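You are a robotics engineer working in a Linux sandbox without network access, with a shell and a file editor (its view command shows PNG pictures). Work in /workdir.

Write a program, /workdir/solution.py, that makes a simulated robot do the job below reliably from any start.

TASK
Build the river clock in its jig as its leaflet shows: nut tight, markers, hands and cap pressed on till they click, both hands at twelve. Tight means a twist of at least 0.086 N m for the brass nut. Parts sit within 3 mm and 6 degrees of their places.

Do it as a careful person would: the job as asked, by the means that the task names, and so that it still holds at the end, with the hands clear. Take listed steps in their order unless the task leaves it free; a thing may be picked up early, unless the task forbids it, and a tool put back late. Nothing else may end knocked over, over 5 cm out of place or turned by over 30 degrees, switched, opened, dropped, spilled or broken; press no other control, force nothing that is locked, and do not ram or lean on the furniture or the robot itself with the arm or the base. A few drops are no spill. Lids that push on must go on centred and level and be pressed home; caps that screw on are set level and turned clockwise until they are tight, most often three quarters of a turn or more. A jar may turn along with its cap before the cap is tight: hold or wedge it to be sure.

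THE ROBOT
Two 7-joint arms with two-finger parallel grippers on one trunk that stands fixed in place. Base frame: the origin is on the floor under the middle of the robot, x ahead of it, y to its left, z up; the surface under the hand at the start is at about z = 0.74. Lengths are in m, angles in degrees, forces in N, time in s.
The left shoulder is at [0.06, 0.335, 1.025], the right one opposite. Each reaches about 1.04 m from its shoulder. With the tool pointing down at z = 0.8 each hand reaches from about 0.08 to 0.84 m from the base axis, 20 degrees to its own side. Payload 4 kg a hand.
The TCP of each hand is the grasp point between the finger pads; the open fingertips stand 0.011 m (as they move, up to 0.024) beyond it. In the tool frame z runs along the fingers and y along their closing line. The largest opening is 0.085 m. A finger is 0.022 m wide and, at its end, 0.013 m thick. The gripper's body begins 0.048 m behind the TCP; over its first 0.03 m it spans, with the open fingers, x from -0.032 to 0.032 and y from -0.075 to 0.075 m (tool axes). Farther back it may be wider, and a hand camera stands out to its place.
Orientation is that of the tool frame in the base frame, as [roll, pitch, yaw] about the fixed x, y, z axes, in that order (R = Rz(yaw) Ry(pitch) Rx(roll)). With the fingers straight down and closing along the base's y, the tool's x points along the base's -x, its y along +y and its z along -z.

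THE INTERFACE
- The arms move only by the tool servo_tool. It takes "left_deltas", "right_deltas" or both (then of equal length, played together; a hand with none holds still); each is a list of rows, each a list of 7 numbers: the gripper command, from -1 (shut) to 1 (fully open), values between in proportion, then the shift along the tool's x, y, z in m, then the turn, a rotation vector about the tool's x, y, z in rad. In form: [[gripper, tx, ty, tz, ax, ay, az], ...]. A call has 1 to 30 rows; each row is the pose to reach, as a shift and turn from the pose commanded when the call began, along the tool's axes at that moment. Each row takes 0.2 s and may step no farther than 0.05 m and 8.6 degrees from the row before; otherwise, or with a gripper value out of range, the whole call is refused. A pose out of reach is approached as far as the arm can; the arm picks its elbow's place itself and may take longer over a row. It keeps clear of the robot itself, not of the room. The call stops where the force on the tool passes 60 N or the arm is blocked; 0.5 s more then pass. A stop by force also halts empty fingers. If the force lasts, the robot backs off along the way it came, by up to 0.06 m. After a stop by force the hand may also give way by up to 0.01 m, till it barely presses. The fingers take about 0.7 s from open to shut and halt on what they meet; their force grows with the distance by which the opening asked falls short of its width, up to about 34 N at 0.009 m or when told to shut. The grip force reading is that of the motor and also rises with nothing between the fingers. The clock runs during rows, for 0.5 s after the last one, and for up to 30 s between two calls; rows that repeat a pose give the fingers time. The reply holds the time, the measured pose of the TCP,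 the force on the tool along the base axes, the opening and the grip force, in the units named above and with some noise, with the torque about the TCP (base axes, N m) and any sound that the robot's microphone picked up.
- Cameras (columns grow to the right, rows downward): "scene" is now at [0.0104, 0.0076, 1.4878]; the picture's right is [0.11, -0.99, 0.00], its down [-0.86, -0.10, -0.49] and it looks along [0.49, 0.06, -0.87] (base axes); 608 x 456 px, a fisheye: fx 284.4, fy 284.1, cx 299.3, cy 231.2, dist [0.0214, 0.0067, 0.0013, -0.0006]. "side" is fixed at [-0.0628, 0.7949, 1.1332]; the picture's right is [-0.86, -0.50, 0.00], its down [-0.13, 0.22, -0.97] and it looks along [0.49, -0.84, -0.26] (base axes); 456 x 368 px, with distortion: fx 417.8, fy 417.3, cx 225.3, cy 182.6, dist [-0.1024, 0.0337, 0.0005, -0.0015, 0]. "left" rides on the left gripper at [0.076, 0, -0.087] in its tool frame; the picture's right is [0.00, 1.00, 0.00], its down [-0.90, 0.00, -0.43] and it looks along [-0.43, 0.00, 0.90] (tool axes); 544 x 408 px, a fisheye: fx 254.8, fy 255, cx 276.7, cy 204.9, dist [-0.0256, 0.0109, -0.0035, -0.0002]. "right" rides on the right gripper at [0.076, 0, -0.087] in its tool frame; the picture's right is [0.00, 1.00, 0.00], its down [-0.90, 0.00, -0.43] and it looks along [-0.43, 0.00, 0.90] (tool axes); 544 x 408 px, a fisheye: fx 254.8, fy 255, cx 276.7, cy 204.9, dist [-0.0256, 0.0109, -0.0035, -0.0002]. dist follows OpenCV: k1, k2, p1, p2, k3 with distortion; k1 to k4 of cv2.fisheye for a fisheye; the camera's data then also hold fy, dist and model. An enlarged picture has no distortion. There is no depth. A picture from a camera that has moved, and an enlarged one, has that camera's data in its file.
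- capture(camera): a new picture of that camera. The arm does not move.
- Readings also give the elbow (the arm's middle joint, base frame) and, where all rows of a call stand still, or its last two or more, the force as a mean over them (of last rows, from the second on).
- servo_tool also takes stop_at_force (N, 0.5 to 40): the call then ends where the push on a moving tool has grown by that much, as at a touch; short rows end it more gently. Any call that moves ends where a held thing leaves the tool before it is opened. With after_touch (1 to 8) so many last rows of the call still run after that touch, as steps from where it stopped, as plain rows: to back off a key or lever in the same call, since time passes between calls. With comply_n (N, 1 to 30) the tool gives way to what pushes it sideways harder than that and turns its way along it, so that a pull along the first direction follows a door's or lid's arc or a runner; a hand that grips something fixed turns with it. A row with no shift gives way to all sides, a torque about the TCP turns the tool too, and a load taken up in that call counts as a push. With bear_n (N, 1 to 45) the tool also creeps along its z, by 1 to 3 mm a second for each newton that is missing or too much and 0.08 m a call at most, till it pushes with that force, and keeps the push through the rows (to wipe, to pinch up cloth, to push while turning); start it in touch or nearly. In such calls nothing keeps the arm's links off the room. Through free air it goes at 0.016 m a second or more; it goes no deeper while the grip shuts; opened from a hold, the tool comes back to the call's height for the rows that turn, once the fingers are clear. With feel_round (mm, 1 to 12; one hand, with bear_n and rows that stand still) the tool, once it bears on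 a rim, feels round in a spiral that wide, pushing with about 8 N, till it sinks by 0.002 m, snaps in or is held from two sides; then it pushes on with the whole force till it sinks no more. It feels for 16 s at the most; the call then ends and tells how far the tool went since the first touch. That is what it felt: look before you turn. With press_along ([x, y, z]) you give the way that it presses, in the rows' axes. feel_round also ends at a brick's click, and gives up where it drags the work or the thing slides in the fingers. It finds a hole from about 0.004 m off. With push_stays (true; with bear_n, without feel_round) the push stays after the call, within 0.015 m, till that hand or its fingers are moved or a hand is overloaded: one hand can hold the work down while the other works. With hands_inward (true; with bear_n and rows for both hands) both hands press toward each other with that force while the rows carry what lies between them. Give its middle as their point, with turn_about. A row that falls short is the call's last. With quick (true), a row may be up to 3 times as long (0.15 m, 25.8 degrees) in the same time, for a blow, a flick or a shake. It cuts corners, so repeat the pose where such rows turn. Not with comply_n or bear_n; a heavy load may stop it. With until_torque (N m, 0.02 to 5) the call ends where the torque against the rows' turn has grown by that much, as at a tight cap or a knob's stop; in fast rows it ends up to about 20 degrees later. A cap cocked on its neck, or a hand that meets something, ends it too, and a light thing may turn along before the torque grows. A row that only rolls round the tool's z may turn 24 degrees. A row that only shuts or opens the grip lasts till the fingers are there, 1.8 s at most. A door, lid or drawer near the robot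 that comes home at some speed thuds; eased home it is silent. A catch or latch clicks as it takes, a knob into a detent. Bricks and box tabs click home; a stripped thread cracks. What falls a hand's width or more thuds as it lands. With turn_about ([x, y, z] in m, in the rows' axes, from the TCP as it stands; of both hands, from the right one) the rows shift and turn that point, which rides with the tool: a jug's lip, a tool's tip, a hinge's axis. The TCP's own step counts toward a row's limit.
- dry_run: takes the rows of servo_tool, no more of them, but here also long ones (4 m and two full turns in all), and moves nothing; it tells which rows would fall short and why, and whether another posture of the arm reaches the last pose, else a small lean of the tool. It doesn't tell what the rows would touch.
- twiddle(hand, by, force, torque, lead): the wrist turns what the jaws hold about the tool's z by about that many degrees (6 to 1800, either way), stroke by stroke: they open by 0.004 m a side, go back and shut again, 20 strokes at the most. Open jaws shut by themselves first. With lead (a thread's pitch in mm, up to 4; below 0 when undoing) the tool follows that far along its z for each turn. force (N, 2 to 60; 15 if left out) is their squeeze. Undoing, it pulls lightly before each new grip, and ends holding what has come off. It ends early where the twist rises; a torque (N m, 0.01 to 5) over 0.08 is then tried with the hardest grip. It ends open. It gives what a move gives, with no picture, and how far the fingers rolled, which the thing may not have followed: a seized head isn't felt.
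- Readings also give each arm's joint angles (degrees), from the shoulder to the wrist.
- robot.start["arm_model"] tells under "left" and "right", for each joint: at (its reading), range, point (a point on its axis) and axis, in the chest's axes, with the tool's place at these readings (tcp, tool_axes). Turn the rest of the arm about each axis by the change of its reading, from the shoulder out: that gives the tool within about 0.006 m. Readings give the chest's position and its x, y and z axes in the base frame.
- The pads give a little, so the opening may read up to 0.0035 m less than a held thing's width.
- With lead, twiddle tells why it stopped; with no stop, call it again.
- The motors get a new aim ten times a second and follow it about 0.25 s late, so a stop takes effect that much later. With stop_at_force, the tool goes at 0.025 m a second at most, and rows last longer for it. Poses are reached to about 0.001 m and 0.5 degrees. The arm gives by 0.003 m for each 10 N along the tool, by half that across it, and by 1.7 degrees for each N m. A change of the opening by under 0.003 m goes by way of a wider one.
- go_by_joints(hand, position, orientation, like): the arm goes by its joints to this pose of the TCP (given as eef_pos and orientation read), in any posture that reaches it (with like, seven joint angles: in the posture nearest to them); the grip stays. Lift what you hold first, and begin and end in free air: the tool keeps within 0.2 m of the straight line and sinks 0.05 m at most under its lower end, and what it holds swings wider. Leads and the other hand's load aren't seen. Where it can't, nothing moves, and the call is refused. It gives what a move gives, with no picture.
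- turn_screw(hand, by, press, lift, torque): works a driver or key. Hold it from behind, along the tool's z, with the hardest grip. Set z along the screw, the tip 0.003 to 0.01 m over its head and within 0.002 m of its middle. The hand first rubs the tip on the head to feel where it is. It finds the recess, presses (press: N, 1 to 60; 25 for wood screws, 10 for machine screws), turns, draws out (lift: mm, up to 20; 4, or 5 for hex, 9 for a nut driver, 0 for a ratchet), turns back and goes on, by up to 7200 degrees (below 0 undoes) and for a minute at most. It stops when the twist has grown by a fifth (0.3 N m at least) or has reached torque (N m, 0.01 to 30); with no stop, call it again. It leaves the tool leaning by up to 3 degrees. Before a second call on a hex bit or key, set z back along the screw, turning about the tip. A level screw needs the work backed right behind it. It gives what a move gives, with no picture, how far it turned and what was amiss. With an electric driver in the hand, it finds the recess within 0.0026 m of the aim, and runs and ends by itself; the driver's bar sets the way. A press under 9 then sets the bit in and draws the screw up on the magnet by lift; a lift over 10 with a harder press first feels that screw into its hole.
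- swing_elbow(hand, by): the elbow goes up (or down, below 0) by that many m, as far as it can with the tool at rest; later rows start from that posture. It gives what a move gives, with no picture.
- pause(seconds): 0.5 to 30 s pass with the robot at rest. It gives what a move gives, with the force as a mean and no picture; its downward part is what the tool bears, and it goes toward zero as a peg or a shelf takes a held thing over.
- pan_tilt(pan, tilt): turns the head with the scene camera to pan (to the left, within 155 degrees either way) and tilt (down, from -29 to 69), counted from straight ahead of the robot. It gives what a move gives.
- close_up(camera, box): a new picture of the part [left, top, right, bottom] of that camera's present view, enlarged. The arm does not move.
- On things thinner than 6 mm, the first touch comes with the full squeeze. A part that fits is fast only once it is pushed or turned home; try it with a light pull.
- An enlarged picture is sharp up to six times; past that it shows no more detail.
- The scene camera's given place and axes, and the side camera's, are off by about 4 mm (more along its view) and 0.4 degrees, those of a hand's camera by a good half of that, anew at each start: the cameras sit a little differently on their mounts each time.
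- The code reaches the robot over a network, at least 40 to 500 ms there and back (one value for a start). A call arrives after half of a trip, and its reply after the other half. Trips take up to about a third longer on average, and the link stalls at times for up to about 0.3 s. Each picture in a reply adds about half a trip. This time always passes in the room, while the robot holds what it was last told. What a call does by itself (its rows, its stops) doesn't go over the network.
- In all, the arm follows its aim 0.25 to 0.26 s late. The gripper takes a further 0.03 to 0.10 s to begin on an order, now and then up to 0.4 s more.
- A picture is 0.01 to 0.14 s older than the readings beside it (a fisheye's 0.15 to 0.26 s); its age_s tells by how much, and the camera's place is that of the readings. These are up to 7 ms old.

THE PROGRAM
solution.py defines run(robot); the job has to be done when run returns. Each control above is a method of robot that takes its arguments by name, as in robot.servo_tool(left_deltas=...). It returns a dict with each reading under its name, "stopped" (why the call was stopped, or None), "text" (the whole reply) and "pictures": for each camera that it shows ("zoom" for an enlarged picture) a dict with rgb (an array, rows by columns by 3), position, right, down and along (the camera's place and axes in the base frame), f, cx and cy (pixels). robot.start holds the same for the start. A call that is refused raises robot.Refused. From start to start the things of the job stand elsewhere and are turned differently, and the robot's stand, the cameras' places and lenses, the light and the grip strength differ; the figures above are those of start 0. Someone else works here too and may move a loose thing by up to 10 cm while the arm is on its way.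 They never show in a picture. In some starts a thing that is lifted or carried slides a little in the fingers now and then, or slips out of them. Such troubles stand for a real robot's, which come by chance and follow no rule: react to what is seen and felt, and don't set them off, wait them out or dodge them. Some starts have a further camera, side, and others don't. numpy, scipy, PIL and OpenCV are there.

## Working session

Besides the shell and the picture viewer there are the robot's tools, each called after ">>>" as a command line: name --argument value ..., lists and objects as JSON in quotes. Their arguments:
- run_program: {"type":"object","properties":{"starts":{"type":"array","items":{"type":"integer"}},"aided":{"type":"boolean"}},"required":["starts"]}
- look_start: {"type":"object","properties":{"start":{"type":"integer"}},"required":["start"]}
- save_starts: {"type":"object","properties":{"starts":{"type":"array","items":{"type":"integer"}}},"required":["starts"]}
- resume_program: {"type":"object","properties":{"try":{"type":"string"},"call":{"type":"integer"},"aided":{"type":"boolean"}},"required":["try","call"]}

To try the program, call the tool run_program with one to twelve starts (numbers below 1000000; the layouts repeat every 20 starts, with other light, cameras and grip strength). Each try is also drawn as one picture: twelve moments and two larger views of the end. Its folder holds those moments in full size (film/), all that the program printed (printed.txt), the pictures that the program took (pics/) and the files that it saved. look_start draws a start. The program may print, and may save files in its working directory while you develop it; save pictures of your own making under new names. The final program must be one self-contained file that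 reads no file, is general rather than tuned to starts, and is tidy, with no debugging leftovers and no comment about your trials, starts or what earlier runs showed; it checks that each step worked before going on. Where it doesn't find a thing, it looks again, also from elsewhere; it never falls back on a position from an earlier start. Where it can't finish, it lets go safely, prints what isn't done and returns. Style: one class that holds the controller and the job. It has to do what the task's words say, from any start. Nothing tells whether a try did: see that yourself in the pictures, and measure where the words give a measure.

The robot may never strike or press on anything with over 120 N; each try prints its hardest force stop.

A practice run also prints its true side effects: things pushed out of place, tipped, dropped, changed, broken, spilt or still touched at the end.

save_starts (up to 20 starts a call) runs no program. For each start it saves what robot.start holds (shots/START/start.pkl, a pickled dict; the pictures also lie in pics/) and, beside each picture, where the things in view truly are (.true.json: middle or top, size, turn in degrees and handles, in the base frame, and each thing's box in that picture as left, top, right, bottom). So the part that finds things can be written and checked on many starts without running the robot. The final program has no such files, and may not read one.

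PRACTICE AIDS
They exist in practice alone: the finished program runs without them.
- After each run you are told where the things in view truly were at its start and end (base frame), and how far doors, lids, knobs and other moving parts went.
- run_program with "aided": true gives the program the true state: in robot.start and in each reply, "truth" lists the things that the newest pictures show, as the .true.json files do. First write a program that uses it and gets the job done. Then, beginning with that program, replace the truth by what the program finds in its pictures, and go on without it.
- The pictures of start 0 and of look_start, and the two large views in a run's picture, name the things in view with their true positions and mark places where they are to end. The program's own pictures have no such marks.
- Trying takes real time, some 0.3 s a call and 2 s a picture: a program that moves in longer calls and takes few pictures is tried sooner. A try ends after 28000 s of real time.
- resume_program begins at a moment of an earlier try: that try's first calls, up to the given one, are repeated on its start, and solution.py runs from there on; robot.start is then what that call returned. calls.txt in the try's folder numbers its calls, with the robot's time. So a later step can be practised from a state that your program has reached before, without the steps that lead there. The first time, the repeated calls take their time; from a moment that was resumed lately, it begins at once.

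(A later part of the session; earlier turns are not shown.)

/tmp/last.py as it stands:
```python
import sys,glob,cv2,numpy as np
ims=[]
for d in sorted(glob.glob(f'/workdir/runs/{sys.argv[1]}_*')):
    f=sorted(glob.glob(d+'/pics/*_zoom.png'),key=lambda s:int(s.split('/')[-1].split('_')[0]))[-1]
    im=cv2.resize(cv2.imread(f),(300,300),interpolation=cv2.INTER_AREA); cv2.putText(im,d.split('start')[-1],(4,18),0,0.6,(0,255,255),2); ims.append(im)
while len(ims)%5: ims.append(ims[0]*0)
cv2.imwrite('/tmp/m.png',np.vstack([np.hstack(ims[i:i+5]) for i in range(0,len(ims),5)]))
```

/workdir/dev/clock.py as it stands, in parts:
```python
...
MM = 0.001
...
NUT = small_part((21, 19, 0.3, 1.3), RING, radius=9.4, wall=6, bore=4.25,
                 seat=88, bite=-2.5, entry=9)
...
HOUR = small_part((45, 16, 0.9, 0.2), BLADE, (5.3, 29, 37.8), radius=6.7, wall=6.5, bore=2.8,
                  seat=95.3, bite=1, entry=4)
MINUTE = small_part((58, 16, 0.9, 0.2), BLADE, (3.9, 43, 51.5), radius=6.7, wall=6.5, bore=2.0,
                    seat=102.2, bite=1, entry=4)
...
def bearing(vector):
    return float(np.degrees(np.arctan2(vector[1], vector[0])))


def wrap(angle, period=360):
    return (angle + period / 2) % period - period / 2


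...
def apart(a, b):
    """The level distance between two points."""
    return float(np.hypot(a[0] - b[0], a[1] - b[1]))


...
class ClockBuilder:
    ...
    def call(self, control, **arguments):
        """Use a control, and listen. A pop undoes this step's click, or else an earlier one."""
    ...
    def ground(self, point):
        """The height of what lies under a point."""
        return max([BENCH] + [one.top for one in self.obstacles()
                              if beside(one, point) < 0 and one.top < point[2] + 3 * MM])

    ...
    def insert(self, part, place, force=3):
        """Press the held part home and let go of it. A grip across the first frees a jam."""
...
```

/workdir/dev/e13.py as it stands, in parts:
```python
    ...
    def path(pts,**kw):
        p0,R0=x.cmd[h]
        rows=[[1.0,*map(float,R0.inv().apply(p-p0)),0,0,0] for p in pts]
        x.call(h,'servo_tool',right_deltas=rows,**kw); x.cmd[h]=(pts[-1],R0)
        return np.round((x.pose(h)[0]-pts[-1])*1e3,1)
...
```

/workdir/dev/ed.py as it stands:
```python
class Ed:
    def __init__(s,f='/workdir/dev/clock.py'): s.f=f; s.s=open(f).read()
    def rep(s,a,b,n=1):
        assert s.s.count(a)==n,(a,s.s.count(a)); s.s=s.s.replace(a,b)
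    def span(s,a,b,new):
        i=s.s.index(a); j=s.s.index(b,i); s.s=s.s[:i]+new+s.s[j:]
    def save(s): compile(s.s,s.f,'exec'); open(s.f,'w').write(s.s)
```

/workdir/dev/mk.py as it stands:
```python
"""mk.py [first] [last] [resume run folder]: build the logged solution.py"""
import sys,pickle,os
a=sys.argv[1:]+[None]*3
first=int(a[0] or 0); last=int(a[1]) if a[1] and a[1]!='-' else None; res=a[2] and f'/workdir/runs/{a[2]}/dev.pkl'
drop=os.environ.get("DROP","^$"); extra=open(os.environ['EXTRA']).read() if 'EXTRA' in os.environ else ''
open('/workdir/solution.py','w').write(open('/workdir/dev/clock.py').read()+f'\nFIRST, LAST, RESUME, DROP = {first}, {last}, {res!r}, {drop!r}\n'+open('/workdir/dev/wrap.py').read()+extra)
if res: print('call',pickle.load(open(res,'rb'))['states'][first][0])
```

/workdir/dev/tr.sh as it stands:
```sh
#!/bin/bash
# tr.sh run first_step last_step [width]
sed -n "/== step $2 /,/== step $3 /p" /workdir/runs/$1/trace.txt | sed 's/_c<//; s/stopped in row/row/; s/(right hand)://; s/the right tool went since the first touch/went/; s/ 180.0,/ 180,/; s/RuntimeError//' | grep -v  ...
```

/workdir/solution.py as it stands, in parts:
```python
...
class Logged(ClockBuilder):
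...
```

```bash
cd /workdir; cat > /tmp/e.py <<'E'
import sys; sys.path.insert(0,'/workdir/dev')
from ed import Ed
e=Ed()
e.rep("PRESS_FORCE / (1 + self.failures % 3), comply_n","PRESS_FORCE, comply_n")
e.rep('''        a, b = (middle + wrap(turn.as_euler("xyz", degrees=True) - middle) for turn in (first, last))
''','''        a, b = (middle + wrap(one.as_euler("xyz", degrees=True) - middle) for one in (first, last))
''')
e.rep('''              for x in np.linspace(-deep, deep, 6 if near else 3) for y in np.linspace(near, far, 4)]
''','''              for x in np.linspace(-deep, deep, 6 if near else 3)
              for y in np.linspace(near, far, 4)]
''')
e.rep("The direction of a picture's edges, as a unit vector at twice its angle, and their strength.","The directions of a picture's edges, as unit vectors at twice the angle, and strengths.")
e.rep("Open fingers that have lost their part and have shut on something else, like the shaft.","Open fingers that have lost their part and shut on something else, like the shaft.")
e.rep('''        zoom = self.call("close_up", camera=camera, box=box.astype(int).tolist())["pictures"]["zoom"]
''','''        reply = self.call("close_up", camera=camera, box=box.astype(int).tolist())
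        zoom = reply["pictures"]["zoom"]
''')
e.rep("Bring the dial down, clear of the pins; return its pose and whether it found the thread.","Bring the dial down, clear of the pins; return its pose and whether it is threaded.")
e.rep("Take a thin thing that lies flat, with a light grip and the tips pressed on the ground.","Take a thin, flat thing with a light grip and the tips pressed on the ground.")
e.rep('''        self.in_hand, self.middle_in_hand = turn.inv().apply([origin - tcp, middle - tcp]) * [1, 0, 1]
''','''        offsets = turn.inv().apply([origin - tcp, middle - tcp])
        self.in_hand, self.middle_in_hand = offsets * [1, 0, 1]
''')
e.rep('''                below = apart(found.origin, target) < 4 * MM and found.origin[2] < part.seat - 5 * MM
''','''                below = (apart(found.origin, target) < 4 * MM
                         and found.origin[2] < part.seat - 5 * MM)
''')
e.rep('''            ways += [(turned, 0, way * out) for turned, way in ((0, -1), (180, 1)) for out in (20, 27)]
''','''            ways += [(0, 0, -20), (0, 0, -27), (180, 0, 20), (180, 0, 27)]
''')
e.rep('''            arrived = ((upright or part.stem or part is NUT) and apart(found.origin, target) < 3.5 * MM
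''','''            arrived = ((upright or part.stem or part is NUT)
                       and apart(found.origin, target) < 3.5 * MM
''')
e.rep('''                self.twelve += wrap(bearing(seen[:3] - self.axis) - bearing(hole[:3] - self.axis)) / 2
''','''                self.twelve += wrap(bearing(seen[:3] - self.axis) + 30 * hour - self.twelve) / 2
''')
e.save()
E
python3 /tmp/e.py; awk 'length>100{print FNR": "$0}' dev/clock.py; python3 -m pyflakes dev/clock.py 2>&1 | head
cat > /tmp/y.py <<'E'
import os
_n = int(os.getcwd().split('start')[-1]) if 'start' in os.getcwd() else 0
_call = Logged.call
def _c(self, control, **kw):
    r = _call(self, control, **kw)
    for l in r['text'].split('\n'):
        if l.startswith('heard') and (l != 'heard: snap' or 'marker' not in _STEP[0]): print(f'{_N[0]}:{l[7:]}', end=' ')
    return r
Logged.call = _c
_OFF = {0: {id(HOUR): 8, id(MINUTE): -7}, 1: {id(HOUR): -7}, 2: {id(MINUTE): 12}}.get(_n % 6, {})
_offer = Logged.offer
def _offer2(self, part, target):
    return _offer(self, part, target + [0, 0, 0, _OFF.pop(id(part), 0)])
Logged.offer = _offer2
_attempt = Logged.attempt
def _att(self, name, step):
    def timed():
        if self.state['t'] > 2700 and not name.startswith('clear'): raise RuntimeError('test time is over')
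        step()
    return _attempt(self, name, timed)
Logged.attempt = _att
E
EXTRA=/tmp/y.py python3 dev/mk.py 0 - ; python3 -c "import ast;ast.parse(open('solution.py').read())"; cp dev/clock.py dev/clock_v9.py
```

```text
python3.13: No module named pyflakes
```

>>> run_program --starts '[300,301,302,303,305,306,307,308,313,314,316,317]'

```text
start 300: the program ran to its end; ended at 1502 s after 627 calls; force stops 0; side effects: none; picture: runs/060_start300/film.png
truly, at the start (base frame, m): clock movement middle [0.383, 0.292, 0.772], turned -68.0 degrees; river dial middle [0.568, 0.297, 0.799], turned -113.0 degrees; rubber washer middle [0.561, -0.071, 0.757], turned -88.0 degrees; steel washer middle [0.497, -0.073, 0.757], turned -88.0 degrees; brass hour marker middle [0.352, -0.143, 0.755], turned -88.0 degrees; maple hour marker middle [0.353, -0.181, 0.755], turned -88.0 degrees; maple hour marker middle [0.354, -0.219, 0.755], turned -88.0 degrees; brass hour marker middle [0.356, -0.257, 0.755], turned -88.0 degrees; maple hour marker middle [0.357, -0.295, 0.755], turned -88.0 degrees; maple hour marker middle [0.358, -0.333, 0.755], turned -88.0 degrees; brass hour marker middle [0.394, -0.141, 0.755], turned -88.0 degrees; maple hour marker middle [0.395, -0.179, 0.755], turned -88.0 degrees; maple hour marker middle [0.396, -0.217, 0.755], turned -88.0 degrees; brass hour marker middle [0.397, -0.255, 0.755], turned -88.0 degrees; maple hour marker middle [0.399, -0.293, 0.755], turned -88.0 degrees; maple hour marker middle [0.4, -0.331, 0.755], turned -88.0 degrees
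truly, at the end (base frame, m): clock movement middle [0.465, 0.07, 0.821], turned -91.0 degrees; river dial middle [0.47, 0.07, 0.817], turned -91.0 degrees; rubber washer middle [0.466, 0.07, 0.806], turned -118.0 degrees; steel washer middle [0.465, 0.07, 0.827], turned -113.0 degrees; brass hour marker middle [0.464, 0.007, 0.824], turned -88.0 degrees; maple hour marker middle [0.519, 0.038, 0.824], turned -89.0 degrees; maple hour marker middle [0.52, 0.101, 0.825], turned -88.0 degrees; brass hour marker middle [0.402, 0.07, 0.824], turned -88.0 degrees; maple hour marker middle [0.41, 0.102, 0.824], turned -86.0 degrees; maple hour marker middle [0.496, 0.015, 0.824], turned -88.0 degrees; brass hour marker middle [0.528, 0.069, 0.825], turned -88.0 degrees; maple hour marker middle [0.41, 0.039, 0.824], turned -84.0 degrees; maple hour marker middle [0.433, 0.016, 0.824], turned -88.0 degrees; brass hour marker middle [0.465, 0.133, 0.825], turned -88.0 degrees; maple hour marker middle [0.497, 0.124, 0.825], turned -88.0 degrees; maple hour marker middle [0.434, 0.125, 0.824], turned -86.0 degrees
490:snap 508:pop 519:snap 539:snap 553:pop 564:snap 578:pop 589:snap 616:snap The clock is built.
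t 1502.1 calls 627

start 301: the program ran to its end; ended at 1367 s after 644 calls; force stops 0; side effects: none; picture: runs/060_start301/film.png
truly, at the start (base frame, m): clock movement middle [0.38, 0.268, 0.772], turned -82.0 degrees; river dial middle [0.549, 0.302, 0.799], turned -70.0 degrees; rubber washer middle [0.624, -0.129, 0.757], turned -92.0 degrees; steel washer middle [0.56, -0.127, 0.757], turned -92.0 degrees; brass hour marker middle [0.353, -0.059, 0.755], turned -86.0 degrees; maple hour marker middle [0.356, -0.097, 0.755], turned -86.0 degrees; maple hour marker middle [0.359, -0.135, 0.755], turned -86.0 degrees; brass hour marker middle [0.362, -0.173, 0.755], turned -86.0 degrees; maple hour marker middle [0.365, -0.211, 0.755], turned -86.0 degrees; maple hour marker middle [0.368, -0.248, 0.755], turned -86.0 degrees; brass hour marker middle [0.395, -0.056, 0.755], turned -86.0 degrees; maple hour marker middle [0.398, -0.094, 0.755], turned -86.0 degrees; maple hour marker middle [0.401, -0.132, 0.755], turned -86.0 degrees; brass hour marker middle [0.404, -0.169, 0.755], turned -86.0 degrees; maple hour marker middle [0.407, -0.207, 0.755], turned -86.0 degrees; maple hour marker middle [0.409, -0.245, 0.755], turned -86.0 degrees
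truly, at the end (base frame, m): clock movement middle [0.465, 0.07, 0.821], turned -89.0 degrees; river dial middle [0.471, 0.07, 0.817], turned -88.0 degrees; rubber washer middle [0.465, 0.07, 0.806], turned -121.0 degrees; steel washer middle [0.465, 0.07, 0.827], turned -118.0 degrees; brass hour marker middle [0.467, 0.007, 0.825], turned -84.0 degrees; maple hour marker middle [0.498, 0.016, 0.824], turned -84.0 degrees; maple hour marker middle [0.435, 0.014, 0.824], turned -84.0 degrees; brass hour marker middle [0.463, 0.133, 0.824], turned -81.0 degrees; maple hour marker middle [0.495, 0.125, 0.824], turned -84.0 degrees; maple hour marker middle [0.432, 0.123, 0.824], turned -82.0 degrees; brass hour marker middle [0.528, 0.072, 0.824], turned -84.0 degrees; maple hour marker middle [0.412, 0.036, 0.824], turned -81.0 degrees; maple hour marker middle [0.519, 0.103, 0.824], turned -80.0 degrees; brass hour marker middle [0.402, 0.067, 0.824], turned -82.0 degrees; maple hour marker middle [0.521, 0.04, 0.824], turned 32.0 degrees; maple hour marker middle [0.41, 0.099, 0.824], turned -80.0 degrees
marker 1: the right arm: stopped in row 9 (right hand): the held thing left the tool; the commanded pose is now the measured one
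559:snap 573:pop 575:snap 604:snap 633:snap The clock is built.
t 1366.7 calls 644

start 302: the program ran to its end; ended at 1150 s after 546 calls; force stops 0; side effects: none; picture: runs/060_start302/film.png
truly, at the start (base frame, m): clock movement middle [0.388, 0.263, 0.772], turned -76.0 degrees; river dial middle [0.599, 0.29, 0.799], turned -100.0 degrees; rubber washer middle [0.554, -0.144, 0.757], turned -60.0 degrees; steel washer middle [0.499, -0.176, 0.757], turned -60.0 degrees; brass hour marker middle [0.36, -0.106, 0.755], turned -85.0 degrees; maple hour marker middle [0.364, -0.143, 0.755], turned -85.0 degrees; maple hour marker middle [0.367, -0.181, 0.755], turned -85.0 degrees; brass hour marker middle [0.37, -0.219, 0.755], turned -85.0 degrees; maple hour marker middle [0.374, -0.257, 0.755], turned -85.0 degrees; maple hour marker middle [0.377, -0.295, 0.755], turned -85.0 degrees; brass hour marker middle [0.402, -0.102, 0.755], turned -85.0 degrees; maple hour marker middle [0.405, -0.14, 0.755], turned -85.0 degrees; maple hour marker middle [0.409, -0.177, 0.755], turned -85.0 degrees; brass hour marker middle [0.412, -0.215, 0.755], turned -85.0 degrees; maple hour marker middle [0.416, -0.253, 0.755], turned -85.0 degrees; maple hour marker middle [0.419, -0.291, 0.755], turned -85.0 degrees
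truly, at the end (base frame, m): clock movement middle [0.465, 0.07, 0.821], turned -90.0 degrees; river dial middle [0.471, 0.07, 0.817], turned -89.0 degrees; rubber washer middle [0.465, 0.069, 0.806], turned -95.0 degrees; steel washer middle [0.465, 0.07, 0.827], turned -89.0 degrees; brass hour marker middle [0.528, 0.071, 0.824], turned -86.0 degrees; maple hour marker middle [0.519, 0.102, 0.824], turned -84.0 degrees; maple hour marker middle [0.411, 0.037, 0.824], turned -85.0 degrees; brass hour marker middle [0.402, 0.068, 0.824], turned -84.0 degrees; maple hour marker middle [0.433, 0.124, 0.824], turned -83.0 degrees; maple hour marker middle [0.496, 0.125, 0.824], turned -84.0 degrees; brass hour marker middle [0.466, 0.006, 0.824], turned -84.0 degrees; maple hour marker middle [0.52, 0.039, 0.824], turned -82.0 degrees; maple hour marker middle [0.498, 0.015, 0.824], turned -82.0 degrees; brass hour marker middle [0.464, 0.132, 0.824], turned -84.0 degrees; maple hour marker middle [0.435, 0.014, 0.824], turned -83.0 degrees; maple hour marker middle [0.41, 0.1, 0.824], turned -84.0 degrees
466:snap 488:snap 502:pop 513:snap 535:snap The clock is built.
t 1149.8 calls 546

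start 303: the program ran to its end; ended at 1215 s after 522 calls; force stops 0; side effects: none; picture: runs/060_start303/film.png
truly, at the start (base frame, m): clock movement middle [0.432, 0.22, 0.772], turned -125.0 degrees; river dial middle [0.416, 0.421, 0.799], turned -124.0 degrees; rubber washer middle [0.609, -0.119, 0.757], turned -93.0 degrees; steel washer middle [0.545, -0.116, 0.757], turned -93.0 degrees; brass hour marker middle [0.351, -0.151, 0.755], turned -80.0 degrees; maple hour marker middle [0.358, -0.188, 0.755], turned -80.0 degrees; maple hour marker middle [0.364, -0.225, 0.755], turned -80.0 degrees; brass hour marker middle [0.371, -0.263, 0.755], turned -80.0 degrees; maple hour marker middle [0.377, -0.3, 0.755], turned -80.0 degrees; maple hour marker middle [0.384, -0.338, 0.755], turned -80.0 degrees; brass hour marker middle [0.392, -0.143, 0.755], turned -80.0 degrees; maple hour marker middle [0.399, -0.181, 0.755], turned -80.0 degrees; maple hour marker middle [0.405, -0.218, 0.755], turned -80.0 degrees; brass hour marker middle [0.412, -0.256, 0.755], turned -80.0 degrees; maple hour marker middle [0.418, -0.293, 0.755], turned -80.0 degrees; maple hour marker middle [0.425, -0.331, 0.755], turned -80.0 degrees
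truly, at the end (base frame, m): clock movement middle [0.464, 0.07, 0.821], turned -90.0 degrees; river dial middle [0.47, 0.069, 0.817], turned -89.0 degrees; rubber washer middle [0.464, 0.07, 0.806], turned -124.0 degrees; steel washer middle [0.465, 0.07, 0.827], turned -117.0 degrees; brass hour marker middle [0.402, 0.068, 0.824], turned -81.0 degrees; maple hour marker middle [0.52, 0.039, 0.824], turned -80.0 degrees; maple hour marker middle [0.432, 0.123, 0.824], turned -80.0 degrees; brass hour marker middle [0.528, 0.071, 0.824], turned -81.0 degrees; maple hour marker middle [0.41, 0.099, 0.824], turned -80.0 degrees; maple hour marker middle [0.498, 0.015, 0.824], turned -79.0 degrees; brass hour marker middle [0.466, 0.006, 0.824], turned -79.0 degrees; maple hour marker middle [0.519, 0.102, 0.824], turned -79.0 degrees; maple hour marker middle [0.495, 0.124, 0.824], turned -81.0 degrees; brass hour marker middle [0.463, 0.132, 0.824], turned -81.0 degrees; maple hour marker middle [0.411, 0.036, 0.824], turned -80.0 degrees; maple hour marker middle [0.435, 0.014, 0.824], turned -80.0 degrees
454:snap 480:snap 511:snap The clock is built.
t 1214.5 calls 522

start 305: the program ran to its end; ended at 1122 s after 501 calls; force stops 0; side effects: none; picture: runs/060_start305/film.png
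truly, at the start (base frame, m): clock movement middle [0.377, 0.261, 0.772], turned -109.0 degrees; river dial middle [0.549, 0.27, 0.799], turned -120.0 degrees; rubber washer middle [0.672, -0.15, 0.757], turned -113.0 degrees; steel washer middle [0.613, -0.126, 0.757], turned -113.0 degrees; brass hour marker middle [0.348, -0.092, 0.755], turned -77.0 degrees; maple hour marker middle [0.356, -0.129, 0.755], turned -77.0 degrees; maple hour marker middle [0.364, -0.167, 0.755], turned -77.0 degrees; brass hour marker middle [0.373, -0.204, 0.755], turned -77.0 degrees; maple hour marker middle [0.381, -0.241, 0.755], turned -77.0 degrees; maple hour marker middle [0.389, -0.278, 0.755], turned -77.0 degrees; brass hour marker middle [0.388, -0.083, 0.755], turned -77.0 degrees; maple hour marker middle [0.397, -0.12, 0.755], turned -77.0 degrees; maple hour marker middle [0.405, -0.157, 0.755], turned -77.0 degrees; brass hour marker middle [0.414, -0.194, 0.755], turned -77.0 degrees; maple hour marker middle [0.422, -0.231, 0.755], turned -77.0 degrees; maple hour marker middle [0.43, -0.268, 0.755], turned -77.0 degrees
truly, at the end (base frame, m): clock movement middle [0.465, 0.07, 0.821], turned -90.0 degrees; river dial middle [0.47, 0.069, 0.817], turned -90.0 degrees; rubber washer middle [0.465, 0.07, 0.806], turned -150.0 degrees; steel washer middle [0.464, 0.07, 0.827], turned -146.0 degrees; brass hour marker middle [0.527, 0.069, 0.824], turned -78.0 degrees; maple hour marker middle [0.519, 0.101, 0.824], turned -78.0 degrees; maple hour marker middle [0.519, 0.038, 0.824], turned -78.0 degrees; brass hour marker middle [0.401, 0.069, 0.824], turned -79.0 degrees; maple hour marker middle [0.41, 0.038, 0.824], turned -78.0 degrees; maple hour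 marker middle [0.41, 0.101, 0.824], turned -79.0 degrees; brass hour marker middle [0.464, 0.006, 0.824], turned -78.0 degrees; maple hour marker middle [0.496, 0.015, 0.824], turned -79.0 degrees; maple hour marker middle [0.433, 0.124, 0.824], turned -79.0 degrees; brass hour marker middle [0.464, 0.132, 0.824], turned -79.0 degrees; maple hour marker middle [0.433, 0.015, 0.824], turned -78.0 degrees; maple hour marker middle [0.496, 0.124, 0.824], turned -78.0 degrees
444:snap 466:snap 490:snap The clock is built.
t 1122.0 calls 501

start 306: the program ran to its end; ended at 1486 s after 689 calls; force stops 0; side effects: none; picture: runs/060_start306/film.png
truly, at the start (base frame, m): clock movement middle [0.392, 0.244, 0.772], turned -74.0 degrees; river dial middle [0.546, 0.356, 0.799], turned -98.0 degrees; rubber washer middle [0.59, -0.149, 0.757], turned -84.0 degrees; steel washer middle [0.527, -0.156, 0.757], turned -84.0 degrees; brass hour marker middle [0.344, -0.104, 0.755], turned -77.0 degrees; maple hour marker middle [0.353, -0.141, 0.755], turned -77.0 degrees; maple hour marker middle [0.361, -0.178, 0.755], turned -77.0 degrees; brass hour marker middle [0.37, -0.215, 0.755], turned -77.0 degrees; maple hour marker middle [0.379, -0.253, 0.755], turned -77.0 degrees; maple hour marker middle [0.387, -0.29, 0.755], turned -77.0 degrees; brass hour marker middle [0.385, -0.095, 0.755], turned -77.0 degrees; maple hour marker middle [0.394, -0.132, 0.755], turned -77.0 degrees; maple hour marker middle [0.402, -0.169, 0.755], turned -77.0 degrees; brass hour marker middle [0.411, -0.206, 0.755], turned -77.0 degrees; maple hour marker middle [0.419, -0.243, 0.755], turned -77.0 degrees; maple hour marker middle [0.428, -0.28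, 0.755], turned -77.0 degrees
truly, at the end (base frame, m): clock movement middle [0.465, 0.071, 0.821], turned -90.0 degrees; river dial middle [0.471, 0.071, 0.817], turned -89.0 degrees; rubber washer middle [0.465, 0.07, 0.806], turned -118.0 degrees; steel washer middle [0.465, 0.071, 0.827], turned -113.0 degrees; brass hour marker middle [0.528, 0.072, 0.824], turned -78.0 degrees; maple hour marker middle [0.498, 0.017, 0.825], turned -76.0 degrees; maple hour marker middle [0.52, 0.04, 0.824], turned -77.0 degrees; brass hour marker middle [0.402, 0.069, 0.824], turned -78.0 degrees; maple hour marker middle [0.435, 0.015, 0.825], turned -76.0 degrees; maple hour marker middle [0.411, 0.038, 0.824], turned -79.0 degrees; brass hour marker middle [0.466, 0.007, 0.824], turned 156.0 degrees; maple hour marker middle [0.41, 0.101, 0.824], turned -78.0 degrees; maple hour marker middle [0.519, 0.103, 0.824], turned -78.0 degrees; brass hour marker middle [0.464, 0.133, 0.824], turned -78.0 degrees; maple hour marker middle [0.433, 0.124, 0.824], turned -78.0 degrees; maple hour marker middle [0.496, 0.126, 0.824], turned -78.0 degrees
nut: the right arm: stopped in row 12 (right hand): the held thing left the tool; the commanded pose is now the measured one
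marker 3: it slipped out of the fingers
545:snap 561:pop 563:snap 567:pop 572:snap 596:snap 597:pop 598:snap 614:pop 625:snap 637:pop 648:snap 678:snap The clock is built.
t 1486.0 calls 689

start 307: the program ran to its end; ended at 1214 s after 560 calls; force stops 0; side effects: none; picture: runs/060_start307/film.png
truly, at the start (base frame, m): clock movement middle [0.373, 0.249, 0.772], turned -77.0 degrees; river dial middle [0.552, 0.375, 0.799], turned -110.0 degrees; rubber washer middle [0.643, -0.115, 0.757], turned -101.0 degrees; steel washer middle [0.58, -0.103, 0.757], turned -101.0 degrees; brass hour marker middle [0.406, -0.086, 0.755], turned -99.0 degrees; maple hour marker middle [0.401, -0.123, 0.755], turned -99.0 degrees; maple hour marker middle [0.395, -0.161, 0.755], turned -99.0 degrees; brass hour marker middle [0.389, -0.199, 0.755], turned -99.0 degrees; maple hour marker middle [0.384, -0.236, 0.755], turned -99.0 degrees; maple hour marker middle [0.378, -0.274, 0.755], turned -99.0 degrees; brass hour marker middle [0.448, -0.092, 0.755], turned -99.0 degrees; maple hour marker middle [0.442, -0.13, 0.755], turned -99.0 degrees; maple hour marker middle [0.437, -0.167, 0.755], turned -99.0 degrees; brass hour marker middle [0.431, -0.205, 0.755], turned -99.0 degrees; maple hour marker middle [0.425, -0.242, 0.755], turned -99.0 degrees; maple hour marker middle [0.419, -0.28, 0.755], turned -99.0 degrees
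truly, at the end (base frame, m): clock movement middle [0.465, 0.07, 0.821], turned -90.0 degrees; river dial middle [0.47, 0.07, 0.817], turned -90.0 degrees; rubber washer middle [0.465, 0.07, 0.806], turned -135.0 degrees; steel washer middle [0.465, 0.07, 0.827], turned -130.0 degrees; brass hour marker middle [0.402, 0.07, 0.824], turned -100.0 degrees; maple hour marker middle [0.496, 0.015, 0.824], turned -99.0 degrees; maple hour marker middle [0.497, 0.124, 0.824], turned -100.0 degrees; brass hour marker middle [0.528, 0.069, 0.824], turned -100.0 degrees; maple hour marker middle [0.52, 0.101, 0.824], turned -101.0 degrees; maple hour marker middle [0.41, 0.038, 0.824], turned -100.0 degrees; brass hour marker middle [0.465, 0.007, 0.824], turned -100.0 degrees; maple hour marker middle [0.41, 0.101, 0.824], turned -102.0 degrees; maple hour marker middle [0.519, 0.038, 0.824], turned -98.0 degrees; brass hour marker middle [0.465, 0.133, 0.824], turned -100.0 degrees; maple hour marker middle [0.433, 0.015, 0.824], turned -100.0 degrees; maple hour marker middle [0.434, 0.124, 0.824], turned -102.0 degrees
459:snap 475:pop 486:snap 518:snap 549:snap The clock is built.
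t 1214.1 calls 560

start 308: the program ran to its end; ended at 1436 s after 611 calls; force stops 0; side effects: none; picture: runs/060_start308/film.png
truly, at the start (base frame, m): clock movement middle [0.359, 0.274, 0.772], turned -77.0 degrees; river dial middle [0.534, 0.337, 0.799], turned -65.0 degrees; rubber washer middle [0.632, -0.119, 0.757], turned -94.0 degrees; steel washer middle [0.568, -0.115, 0.757], turned -94.0 degrees; brass hour marker middle [0.403, -0.109, 0.755], turned -99.0 degrees; maple hour marker middle [0.398, -0.147, 0.755], turned -99.0 degrees; maple hour marker middle [0.392, -0.184, 0.755], turned -99.0 degrees; brass hour marker middle [0.386, -0.222, 0.755], turned -99.0 degrees; maple hour marker middle [0.38, -0.259, 0.755], turned -99.0 degrees; maple hour marker middle [0.374, -0.297, 0.755], turned -99.0 degrees; brass hour marker middle [0.445, -0.116, 0.755], turned -99.0 degrees; maple hour marker middle [0.439, -0.153, 0.755], turned -99.0 degrees; maple hour marker middle [0.433, -0.191, 0.755], turned -99.0 degrees; brass hour marker middle [0.427, -0.228, 0.755], turned -99.0 degrees; maple hour marker middle [0.422, -0.266, 0.755], turned -99.0 degrees; maple hour marker middle [0.416, -0.303, 0.755], turned -99.0 degrees
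truly, at the end (base frame, m): clock movement middle [0.465, 0.071, 0.821], turned -90.0 degrees; river dial middle [0.47, 0.071, 0.817], turned -90.0 degrees; rubber washer middle [0.465, 0.07, 0.806], turned -125.0 degrees; steel washer middle [0.465, 0.071, 0.827], turned -114.0 degrees; brass hour marker middle [0.401, 0.071, 0.824], turned 39.0 degrees; maple hour marker middle [0.519, 0.039, 0.824], turned -99.0 degrees; maple hour marker middle [0.495, 0.016, 0.824], turned -100.0 degrees; brass hour marker middle [0.465, 0.134, 0.824], turned -99.0 degrees; maple hour marker middle [0.496, 0.125, 0.824], turned -100.0 degrees; maple hour marker middle [0.519, 0.102, 0.824], turned -100.0 degrees; brass hour marker middle [0.464, 0.008, 0.824], turned -98.0 degrees; maple hour marker middle [0.433, 0.126, 0.824], turned -100.0 degrees; maple hour marker middle [0.432, 0.017, 0.824], turned -101.0 degrees; brass hour marker middle [0.527, 0.07, 0.824], turned -101.0 degrees; maple hour marker middle [0.41, 0.103, 0.824], turned -101.0 degrees; maple hour marker middle [0.41, 0.04, 0.824], turned -101.0 degrees
marker 6: the right arm: stopped in row 7 (right hand): the held thing left the tool; the commanded pose is now the measured one
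527:snap 553:snap 567:pop 578:snap 600:snap The clock is built.
t 1436.2 calls 611

start 313: the program ran to its end; ended at 1270 s after 560 calls; force stops 0; side effects: none; picture: runs/060_start313/film.png
truly, at the start (base frame, m): clock movement middle [0.378, 0.235, 0.772], turned -112.0 degrees; river dial middle [0.557, 0.276, 0.799], turned -65.0 degrees; rubber washer middle [0.592, -0.092, 0.757], turned -82.0 degrees; steel washer middle [0.528, -0.101, 0.757], turned -82.0 degrees; brass hour marker middle [0.406, -0.098, 0.755], turned -97.0 degrees; maple hour marker middle [0.402, -0.136, 0.755], turned -97.0 degrees; maple hour marker middle [0.397, -0.173, 0.755], turned -97.0 degrees; brass hour marker middle [0.392, -0.211, 0.755], turned -97.0 degrees; maple hour marker middle [0.387, -0.249, 0.755], turned -97.0 degrees; maple hour marker middle [0.383, -0.286, 0.755], turned -97.0 degrees; brass hour marker middle [0.448, -0.103, 0.755], turned -97.0 degrees; maple hour marker middle [0.443, -0.141, 0.755], turned -97.0 degrees; maple hour marker middle [0.438, -0.179, 0.755], turned -97.0 degrees; brass hour marker middle [0.434, -0.216, 0.755], turned -97.0 degrees; maple hour marker middle [0.429, -0.254, 0.755], turned -97.0 degrees; maple hour marker middle [0.424, -0.292, 0.755], turned -97.0 degrees
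truly, at the end (base frame, m): clock movement middle [0.465, 0.07, 0.821], turned -89.0 degrees; river dial middle [0.471, 0.07, 0.817], turned -89.0 degrees; rubber washer middle [0.466, 0.071, 0.806], turned -117.0 degrees; steel washer middle [0.465, 0.07, 0.827], turned -112.0 degrees; brass hour marker middle [0.402, 0.069, 0.824], turned -98.0 degrees; maple hour marker middle [0.498, 0.016, 0.824], turned -100.0 degrees; maple hour marker middle [0.433, 0.124, 0.824], turned -99.0 degrees; brass hour marker middle [0.528, 0.071, 0.824], turned -99.0 degrees; maple hour marker middle [0.41, 0.1, 0.824], turned -99.0 degrees; maple hour marker middle [0.435, 0.015, 0.824], turned -97.0 degrees; brass hour marker middle [0.464, 0.133, 0.824], turned -100.0 degrees; maple hour marker middle [0.52, 0.039, 0.824], turned -99.0 degrees; maple hour marker middle [0.519, 0.102, 0.824], turned -98.0 degrees; brass hour marker middle [0.466, 0.007, 0.824], turned -99.0 degrees; maple hour marker middle [0.411, 0.037, 0.824], turned -98.0 degrees; maple hour marker middle [0.496, 0.125, 0.824], turned -99.0 degrees
473:snap 489:pop 500:snap 522:snap 549:snap The clock is built.
t 1270.2 calls 560

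start 314: the program ran to its end; ended at 1741 s after 912 calls; force stops 0; side effects: none; picture: runs/060_start314/film.png
truly, at the start (base frame, m): clock movement middle [0.4, 0.274, 0.772], turned -72.0 degrees; river dial middle [0.581, 0.38, 0.799], turned -113.0 degrees; rubber washer middle [0.623, -0.151, 0.757], turned -100.0 degrees; steel washer middle [0.56, -0.141, 0.757], turned -100.0 degrees; brass hour marker middle [0.369, -0.153, 0.755], turned -79.0 degrees; maple hour marker middle [0.376, -0.191, 0.755], turned -79.0 degrees; maple hour marker middle [0.383, -0.228, 0.755], turned -79.0 degrees; brass hour marker middle [0.391, -0.265, 0.755], turned -79.0 degrees; maple hour marker middle [0.398, -0.302, 0.755], turned -79.0 degrees; maple hour marker middle [0.406, -0.34, 0.755], turned -79.0 degrees; brass hour marker middle [0.41, -0.145, 0.755], turned -79.0 degrees; maple hour marker middle [0.417, -0.182, 0.755], turned -79.0 degrees; maple hour marker middle [0.425, -0.22, 0.755], turned -79.0 degrees; brass hour marker middle [0.432, -0.257, 0.755], turned -79.0 degrees; maple hour marker middle [0.439, -0.294, 0.755], turned -79.0 degrees; maple hour marker middle [0.447, -0.332, 0.755], turned -79.0 degrees
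truly, at the end (base frame, m): clock movement middle [0.465, 0.07, 0.821], turned -90.0 degrees; river dial middle [0.47, 0.069, 0.817], turned -90.0 degrees; rubber washer middle [0.465, 0.07, 0.806], turned -130.0 degrees; steel washer middle [0.465, 0.069, 0.827], turned -125.0 degrees; brass hour marker middle [0.527, 0.069, 0.824], turned -80.0 degrees; maple hour marker middle [0.496, 0.123, 0.824], turned -76.0 degrees; maple hour marker middle [0.519, 0.037, 0.824], turned -79.0 degrees; brass hour marker middle [0.464, 0.132, 0.824], turned -78.0 degrees; maple hour marker middle [0.519, 0.1, 0.824], turned -78.0 degrees; maple hour marker middle [0.433, 0.123, 0.824], turned -79.0 degrees; brass hour marker middle [0.464, 0.006, 0.824], turned -78.0 degrees; maple hour marker middle [0.41, 0.1, 0.824], turned -78.0 degrees; maple hour marker middle [0.433, 0.014, 0.824], turned -79.0 degrees; brass hour marker middle [0.401, 0.069, 0.824], turned -79.0 degrees; maple hour marker middle [0.41, 0.037, 0.824], turned -76.0 degrees; maple hour marker middle [0.496, 0.014, 0.824], turned -79.0 degrees
464:snap 486:snap 502:pop 504:pop 513:snap 535:snap 536:pop 542:snap 574:pop 575:snap hand check: a part on the shaft is loose
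604:pop 605:snap hand check: a part on the shaft is loose
632:pop 633:snap hand check: a part on the shaft is loose
662:pop 663:snap hand check: a part on the shaft is loose
684:pop 695:snap 696:pop 697:snap hand check: a part on the shaft is loose
726:pop 727:snap hand check: a part on the shaft is loose
760:pop hand check: a part on the shaft is loose
791:snap hand check: a part on the shaft is loose
hand check: a part on the shaft is loose
840:pop 847:snap hand check: a part on the shaft is loose
870:pop, pop 877:snap, snap hand check: a part on the shaft is loose
908:pop 909:snap hand check: a part on the shaft is loose
Not done: hand check
t 1740.8 calls 912

start 316: the program ran to its end; ended at 1192 s after 554 calls; force stops 0; side effects: none; picture: runs/060_start316/film.png
truly, at the start (base frame, m): clock movement middle [0.387, 0.275, 0.772], turned -66.0 degrees; river dial middle [0.551, 0.352, 0.799], turned -69.0 degrees; rubber washer middle [0.589, -0.083, 0.757], turned -85.0 degrees; steel washer middle [0.525, -0.089, 0.757], turned -85.0 degrees; brass hour marker middle [0.402, -0.118, 0.755], turned -103.0 degrees; maple hour marker middle [0.393, -0.155, 0.755], turned -103.0 degrees; maple hour marker middle [0.384, -0.192, 0.755], turned -103.0 degrees; brass hour marker middle [0.375, -0.229, 0.755], turned -103.0 degrees; maple hour marker middle [0.367, -0.266, 0.755], turned -103.0 degrees; maple hour marker middle [0.358, -0.303, 0.755], turned -103.0 degrees; brass hour marker middle [0.443, -0.128, 0.755], turned -103.0 degrees; maple hour marker middle [0.434, -0.165, 0.755], turned -103.0 degrees; maple hour marker middle [0.425, -0.202, 0.755], turned -103.0 degrees; brass hour marker middle [0.416, -0.239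, 0.755], turned -103.0 degrees; maple hour marker middle [0.407, -0.276, 0.755], turned -103.0 degrees; maple hour marker middle [0.399, -0.313, 0.755], turned -103.0 degrees
truly, at the end (base frame, m): clock movement middle [0.466, 0.07, 0.821], turned -90.0 degrees; river dial middle [0.471, 0.07, 0.817], turned -89.0 degrees; rubber washer middle [0.465, 0.069, 0.806], turned -114.0 degrees; steel washer middle [0.465, 0.07, 0.827], turned -111.0 degrees; brass hour marker middle [0.402, 0.069, 0.824], turned -104.0 degrees; maple hour marker middle [0.411, 0.038, 0.824], turned -104.0 degrees; maple hour marker middle [0.41, 0.101, 0.824], turned -103.0 degrees; brass hour marker middle [0.466, 0.007, 0.824], turned -104.0 degrees; maple hour marker middle [0.52, 0.039, 0.824], turned -102.0 degrees; maple hour marker middle [0.496, 0.125, 0.824], turned -103.0 degrees; brass hour marker middle [0.528, 0.071, 0.824], turned -103.0 degrees; maple hour marker middle [0.519, 0.102, 0.824], turned -104.0 degrees; maple hour marker middle [0.497, 0.016, 0.824], turned -103.0 degrees; brass hour marker middle [0.464, 0.133, 0.824], turned -104.0 degrees; maple hour marker middle [0.433, 0.124, 0.824], turned -102.0 degrees; maple hour marker middle [0.434, 0.015, 0.824], turned -104.0 degrees
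rubber washer: it doesn't sit on the shaft
490:snap 512:snap 543:snap The clock is built.
t 1191.8 calls 554

start 317: the program ran to its end; ended at 1268 s after 568 calls; force stops 0; side effects: none; picture: runs/060_start317/film.png
truly, at the start (base frame, m): clock movement middle [0.405, 0.287, 0.772], turned -104.0 degrees; river dial middle [0.596, 0.347, 0.799], turned -96.0 degrees; rubber washer middle [0.622, -0.071, 0.757], turned -95.0 degrees; steel washer middle [0.558, -0.065, 0.757], turned -95.0 degrees; brass hour marker middle [0.411, -0.068, 0.755], turned -97.0 degrees; maple hour marker middle [0.406, -0.105, 0.755], turned -97.0 degrees; maple hour marker middle [0.401, -0.143, 0.755], turned -97.0 degrees; brass hour marker middle [0.396, -0.181, 0.755], turned -97.0 degrees; maple hour marker middle [0.391, -0.218, 0.755], turned -97.0 degrees; maple hour marker middle [0.387, -0.256, 0.755], turned -97.0 degrees; brass hour marker middle [0.453, -0.073, 0.755], turned -97.0 degrees; maple hour marker middle [0.448, -0.111, 0.755], turned -97.0 degrees; maple hour marker middle [0.443, -0.148, 0.755], turned -97.0 degrees; brass hour marker middle [0.438, -0.186, 0.755], turned -97.0 degrees; maple hour marker middle [0.433, -0.224, 0.755], turned -97.0 degrees; maple hour marker middle [0.428, -0.261, 0.755], turned -97.0 degrees
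truly, at the end (base frame, m): clock movement middle [0.465, 0.07, 0.821], turned -90.0 degrees; river dial middle [0.47, 0.069, 0.817], turned -89.0 degrees; rubber washer middle [0.465, 0.07, 0.806], turned -121.0 degrees; steel washer middle [0.465, 0.069, 0.827], turned -111.0 degrees; brass hour marker middle [0.528, 0.071, 0.825], turned -98.0 degrees; maple hour marker middle [0.498, 0.015, 0.824], turned -99.0 degrees; maple hour marker middle [0.52, 0.039, 0.824], turned -98.0 degrees; brass hour marker middle [0.466, 0.006, 0.824], turned -97.0 degrees; maple hour marker middle [0.41, 0.099, 0.824], turned -99.0 degrees; maple hour marker middle [0.495, 0.124, 0.824], turned -99.0 degrees; brass hour marker middle [0.402, 0.068, 0.825], turned -98.0 degrees; maple hour marker middle [0.411, 0.036, 0.824], turned -99.0 degrees; maple hour marker middle [0.435, 0.014, 0.825], turned -99.0 degrees; brass hour marker middle [0.464, 0.132, 0.824], turned -97.0 degrees; maple hour marker middle [0.432, 0.123, 0.824], turned -97.0 degrees; maple hour marker middle [0.519, 0.102, 0.824], turned -99.0 degrees
497:snap 519:snap 557:snap The clock is built.
t 1267.8 calls 568
```

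```bash
cd /workdir; f() { dev/tr.sh 060_start$1 $2 $3 135 | grep -E "^[0-9]+ t|==|!!|blade_yaw" | grep -v -E "settle<|straighten<" | sed -E 's/ t[0-9.]+ / /; s/<[a-z_]* r / /'; }; f 314 21 24 | head -75; python3 /tmp/last.py 060
```

```text
== step 21 minute hand after call 472
478 grip [533.9 -314.4 781.0] 180.1,0.1,-9.1 F[0.5 0.6 -0.6] op13.5
485 lower [462.9 70.9 881.7] 180.3,0.2,13.0 F[-0.5 0.4 -0.1] op13.5
486 bear [463.7 70.5 867.7] 180.2,-0.4,12.9 F[2.6 -0.3 4.3] op13.5 heard: snap
488 grip [463.7 70.5 867.7] 180.2,-0.4,12.9 F[-0.3 -0.6 -0.1] op18.3
    FIT#92 blade_yaw score 0.63 at [464.3 69.6 842.2] yaw 12.1 d [0.1 -0.1 0.0] 11.9
501 grip [463.5 69.6 868.3] 179.8,0.2,12.2 F[-0.3 -0.8 0.6] op13.5
502 turn_to_twelve [464.3 70.0 868.1] 180,0.1,-9.8 F[0.0 -0.6 2.1] op13.5 heard: pop
509 grip [464.6 70.4 869.1] 179.9,0.1,0.8 F[0.3 -0.2 -0.2] op18.4
513 shift [464.0 69.4 873.3] 179.9,0.1,0.3 F[0.6 0.0 0.8] op5.3 heard: snap row 12  touch
    FIT#97 blade_yaw score 0.64 at [464.8 69.7 842.2] yaw 0.4 d [0.5 0.0 0.0] 0.2
== step 22 cap after call 519
526 grip [550.6 -194.2 781.9] 180,0.1,119.9 F[0.5 -0.4 -0.1] op12.2
532 lower [463.7 69.1 883.8] 180,0.1,90.1 F[-0.2 0.2 -0.1] op12.2
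533 bear [464.9 71.1 875.4] 180,0.0,90.1 F[0.8 -0.6 3.2] op12.2
535 bear [464.2 70.1 873.2] 179.5,-0.4,90.1 F[-0.6 -1.5 16.4] op12.2 heard: snap
537 grip [465.1 69.8 873.4] 179.9,0.0,90.1 F[0.5 0.2 0.0] op18.5
541 shift [464.8 69.2 882.7] 179.9,0.1,90.1 F[-0.5 0.4 0.7] op0.3 row 10  touch
542 bear [463.8 69.1 882.4] 179.3,-0.5,90.0 F[0.5 -1.4 17.2] op0.3 heard: snap
== step 23 hand check after call 545
    FIT#101 blade_yaw score 0.63 at [465.4 70.6 842.2] yaw 0.6 d [0.9 1.4 0.0] 0.3
554 grip [465.2 69.1 861.7] 180.3,0.2,0.5 F[0.4 0.1 0.1] op13.7
555 bear [464.8 69.6 858.8] 180.2,-0.5,0.5 F[-0.2 0.1 17.2] op13.7
557 grip [464.3 70.4 858.4] 179.8,0.0,0.4 F[-0.1 -0.5 0.2] op18.8
562 grip [464.2 68.8 867.5] 179.8,0.1,0.4 F[0.4 0.4 0.8] op13.9
563 bear [464.0 70.3 865.6] 180.5,-0.6,0.6 F[-0.7 -0.5 16.9] op13.9
565 grip [464.7 71.0 865.1] 179.9,-0.2,0.6 F[-0.3 -0.6 -0.7] op18.7
572 grip [464.6 70.0 873.8] 179.9,-0.2,0.6 F[0.6 0.8 1.4] op12.5
573 bear [464.1 69.1 872.9] 180.4,-0.6,0.4 F[-0.7 -1.6 18.6] op12.5
575 grip [463.7 68.9 873.0] 180,-0.1,0.5 F[0.5 0.1 0.3] op18.5 heard: snap
!!  hand check ('a part on the shaft is loose')
    FIT#102 blade_yaw score 0.62 at [465.1 69.2 842.2] yaw 0.1 d [0.6 0.0 0.0] -0.1
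584 grip [464.1 69.7 861.0] 179.9,-0.2,-0.2 F[0.7 1.3 1.1] op13.9
585 bear [465.4 70.3 859.9] 180.3,-0.7,-0.1 F[-1.2 0.4 16.3] op13.9
587 grip [465.8 70.6 860.1] 179.9,-0.2,-0.1 F[-0.2 -0.2 -0.6] op18.7
594 grip [464.1 69.2 867.8] 180,-0.3,0.0 F[0.0 2.1 0.5] op13.6
595 bear [464.5 69.4 867.1] 180.4,-0.2,-0.1 F[-0.1 0.2 16.5] op13.6
597 grip [464.6 69.4 867.1] 179.9,0.0,-0.1 F[0.5 0.3 -0.8] op18.4
602 grip [463.9 69.5 873.6] 180,0.0,-0.1 F[0.7 1.0 0.1] op12.5
603 bear [464.9 69.8 871.8] 180.4,-0.3,-0.1 F[-1.1 -0.7 15.5] op12.5
605 grip [464.9 68.9 871.4] 180.2,0.0,-0.1 F[0.2 0.2 0.5] op18.5 heard: snap
!!  hand check ('a part on the shaft is loose')
    FIT#103 blade_yaw score 0.62 at [464.1 69.6 842.2] yaw 0.6 d [-0.4 0.5 0.0] 0.3
614 grip [464.3 69.2 861.3] 180,0.1,0.4 F[1.1 -0.5 -0.5] op13.7
615 bear [464.2 69.1 860.8] 180.4,-0.4,0.5 F[-1.6 -1.1 16.7] op13.7
617 grip [464.4 69.2 860.8] 180.1,0.0,0.4 F[0.9 -1.0 0.1] op18.7
622 grip [464.5 69.1 867.9] 180.1,0.0,0.4 F[0.3 2.2 0.5] op13.5
623 bear [462.9 70.1 868.2] 180.7,-0.5,0.4 F[-1.3 -0.5 16.9] op13.5
625 grip [463.9 69.4 868.7] 180.2,-0.2,0.4 F[-0.1 -0.1 0.2] op19.2
630 grip [464.3 69.3 874.1] 180.1,-0.1,0.4 F[0.5 0.6 0.2] op12.5
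631 bear [464.8 69.7 872.4] 180.6,-0.7,0.3 F[0.4 -0.7 16.3] op12.5
633 grip [464.9 69.9 872.5] 180,-0.1,0.4 F[0.2 0.6 -0.5] op18.2 heard: snap
!!  hand check ('a part on the shaft is loose')
    FIT#104 blade_yaw score 0.63 at [464.9 69.1 842.2] yaw 0.3 d [0.4 -0.1 0.0] 0.1
642 grip [464.2 69.4 860.6] 180,-0.1,0.4 F[0.1 0.3 -0.7] op13.4
643 bear [464.0 69.3 859.6] 180.5,-0.6,0.4 F[-1.2 -1.1 16.5] op13.4
645 grip [463.9 70.3 859.6] 179.9,0.2,0.4 F[-0.7 -0.2 -0.3] op18.9
650 grip [464.5 68.3 867.4] 179.9,0.2,0.4 F[-0.3 1.7 0.0] op13.4
651 bear [464.3 68.0 867.0] 180.6,-0.3,0.4 F[-1.2 -0.7 16.7] op13.4
653 grip [463.9 68.0 867.7] 179.7,0.0,0.5 F[-0.1 -1.2 -0.3] op18.5
660 grip [465.3 70.0 873.6] 179.7,0.0,0.5 F[-0.6 0.9 0.7] op12.4
661 bear [465.3 70.0 873.2] 180.3,-0.5,0.4 F[-0.7 -0.5 17.4] op12.4
663 grip [465.4 70.2 873.4] 179.9,-0.1,0.4 F[-0.1 0.0 0.0] op18.4 heard: snap
!!  hand check ('a part on the shaft is loose')
    FIT#105 blade_yaw score 0.62 at [465.6 68.7 842.2] yaw 0.0 d [1.1 -0.5 0.0] -0.2
672 grip [463.0 69.1 860.9] 179.9,-0.2,0.0 F[-0.4 2.4 -0.4] op13.3
673 bear [464.9 68.8 860.2] 180.3,-0.4,0.0 F[-1.5 -0.1 17.2] op13.3
675 grip [464.7 67.5 861.1] 180,-0.2,0.0 F[0.9 -1.1 -0.1] op18.5
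684 grip [464.8 69.9 868.4] 180.1,-0.2,0.0 F[0.6 1.8 -0.3] op13.8 heard: pop
685 bear [464.1 69.7 866.6] 180.5,-0.7,-0.1 F[-0.7 0.0 15.9] op13.8
687 grip [463.1 68.9 866.3] 180,-0.1,0.0 F[-0.5 0.3 -0.9] op18.8
694 grip [465.1 70.5 873.4] 180,-0.1,0.0 F[0.8 0.7 0.1] op12.5
695 bear [465.0 69.2 872.5] 180.5,-0.6,-0.2 F[-1.0 -1.1 15.5] op12.0 heard: snap
697 grip [465.0 69.0 872.5] 180,-0.1,-0.1 F[-0.3 -0.1 0.7] op18.4 heard: snap
!!  hand check ('a part on the shaft is loose')
```

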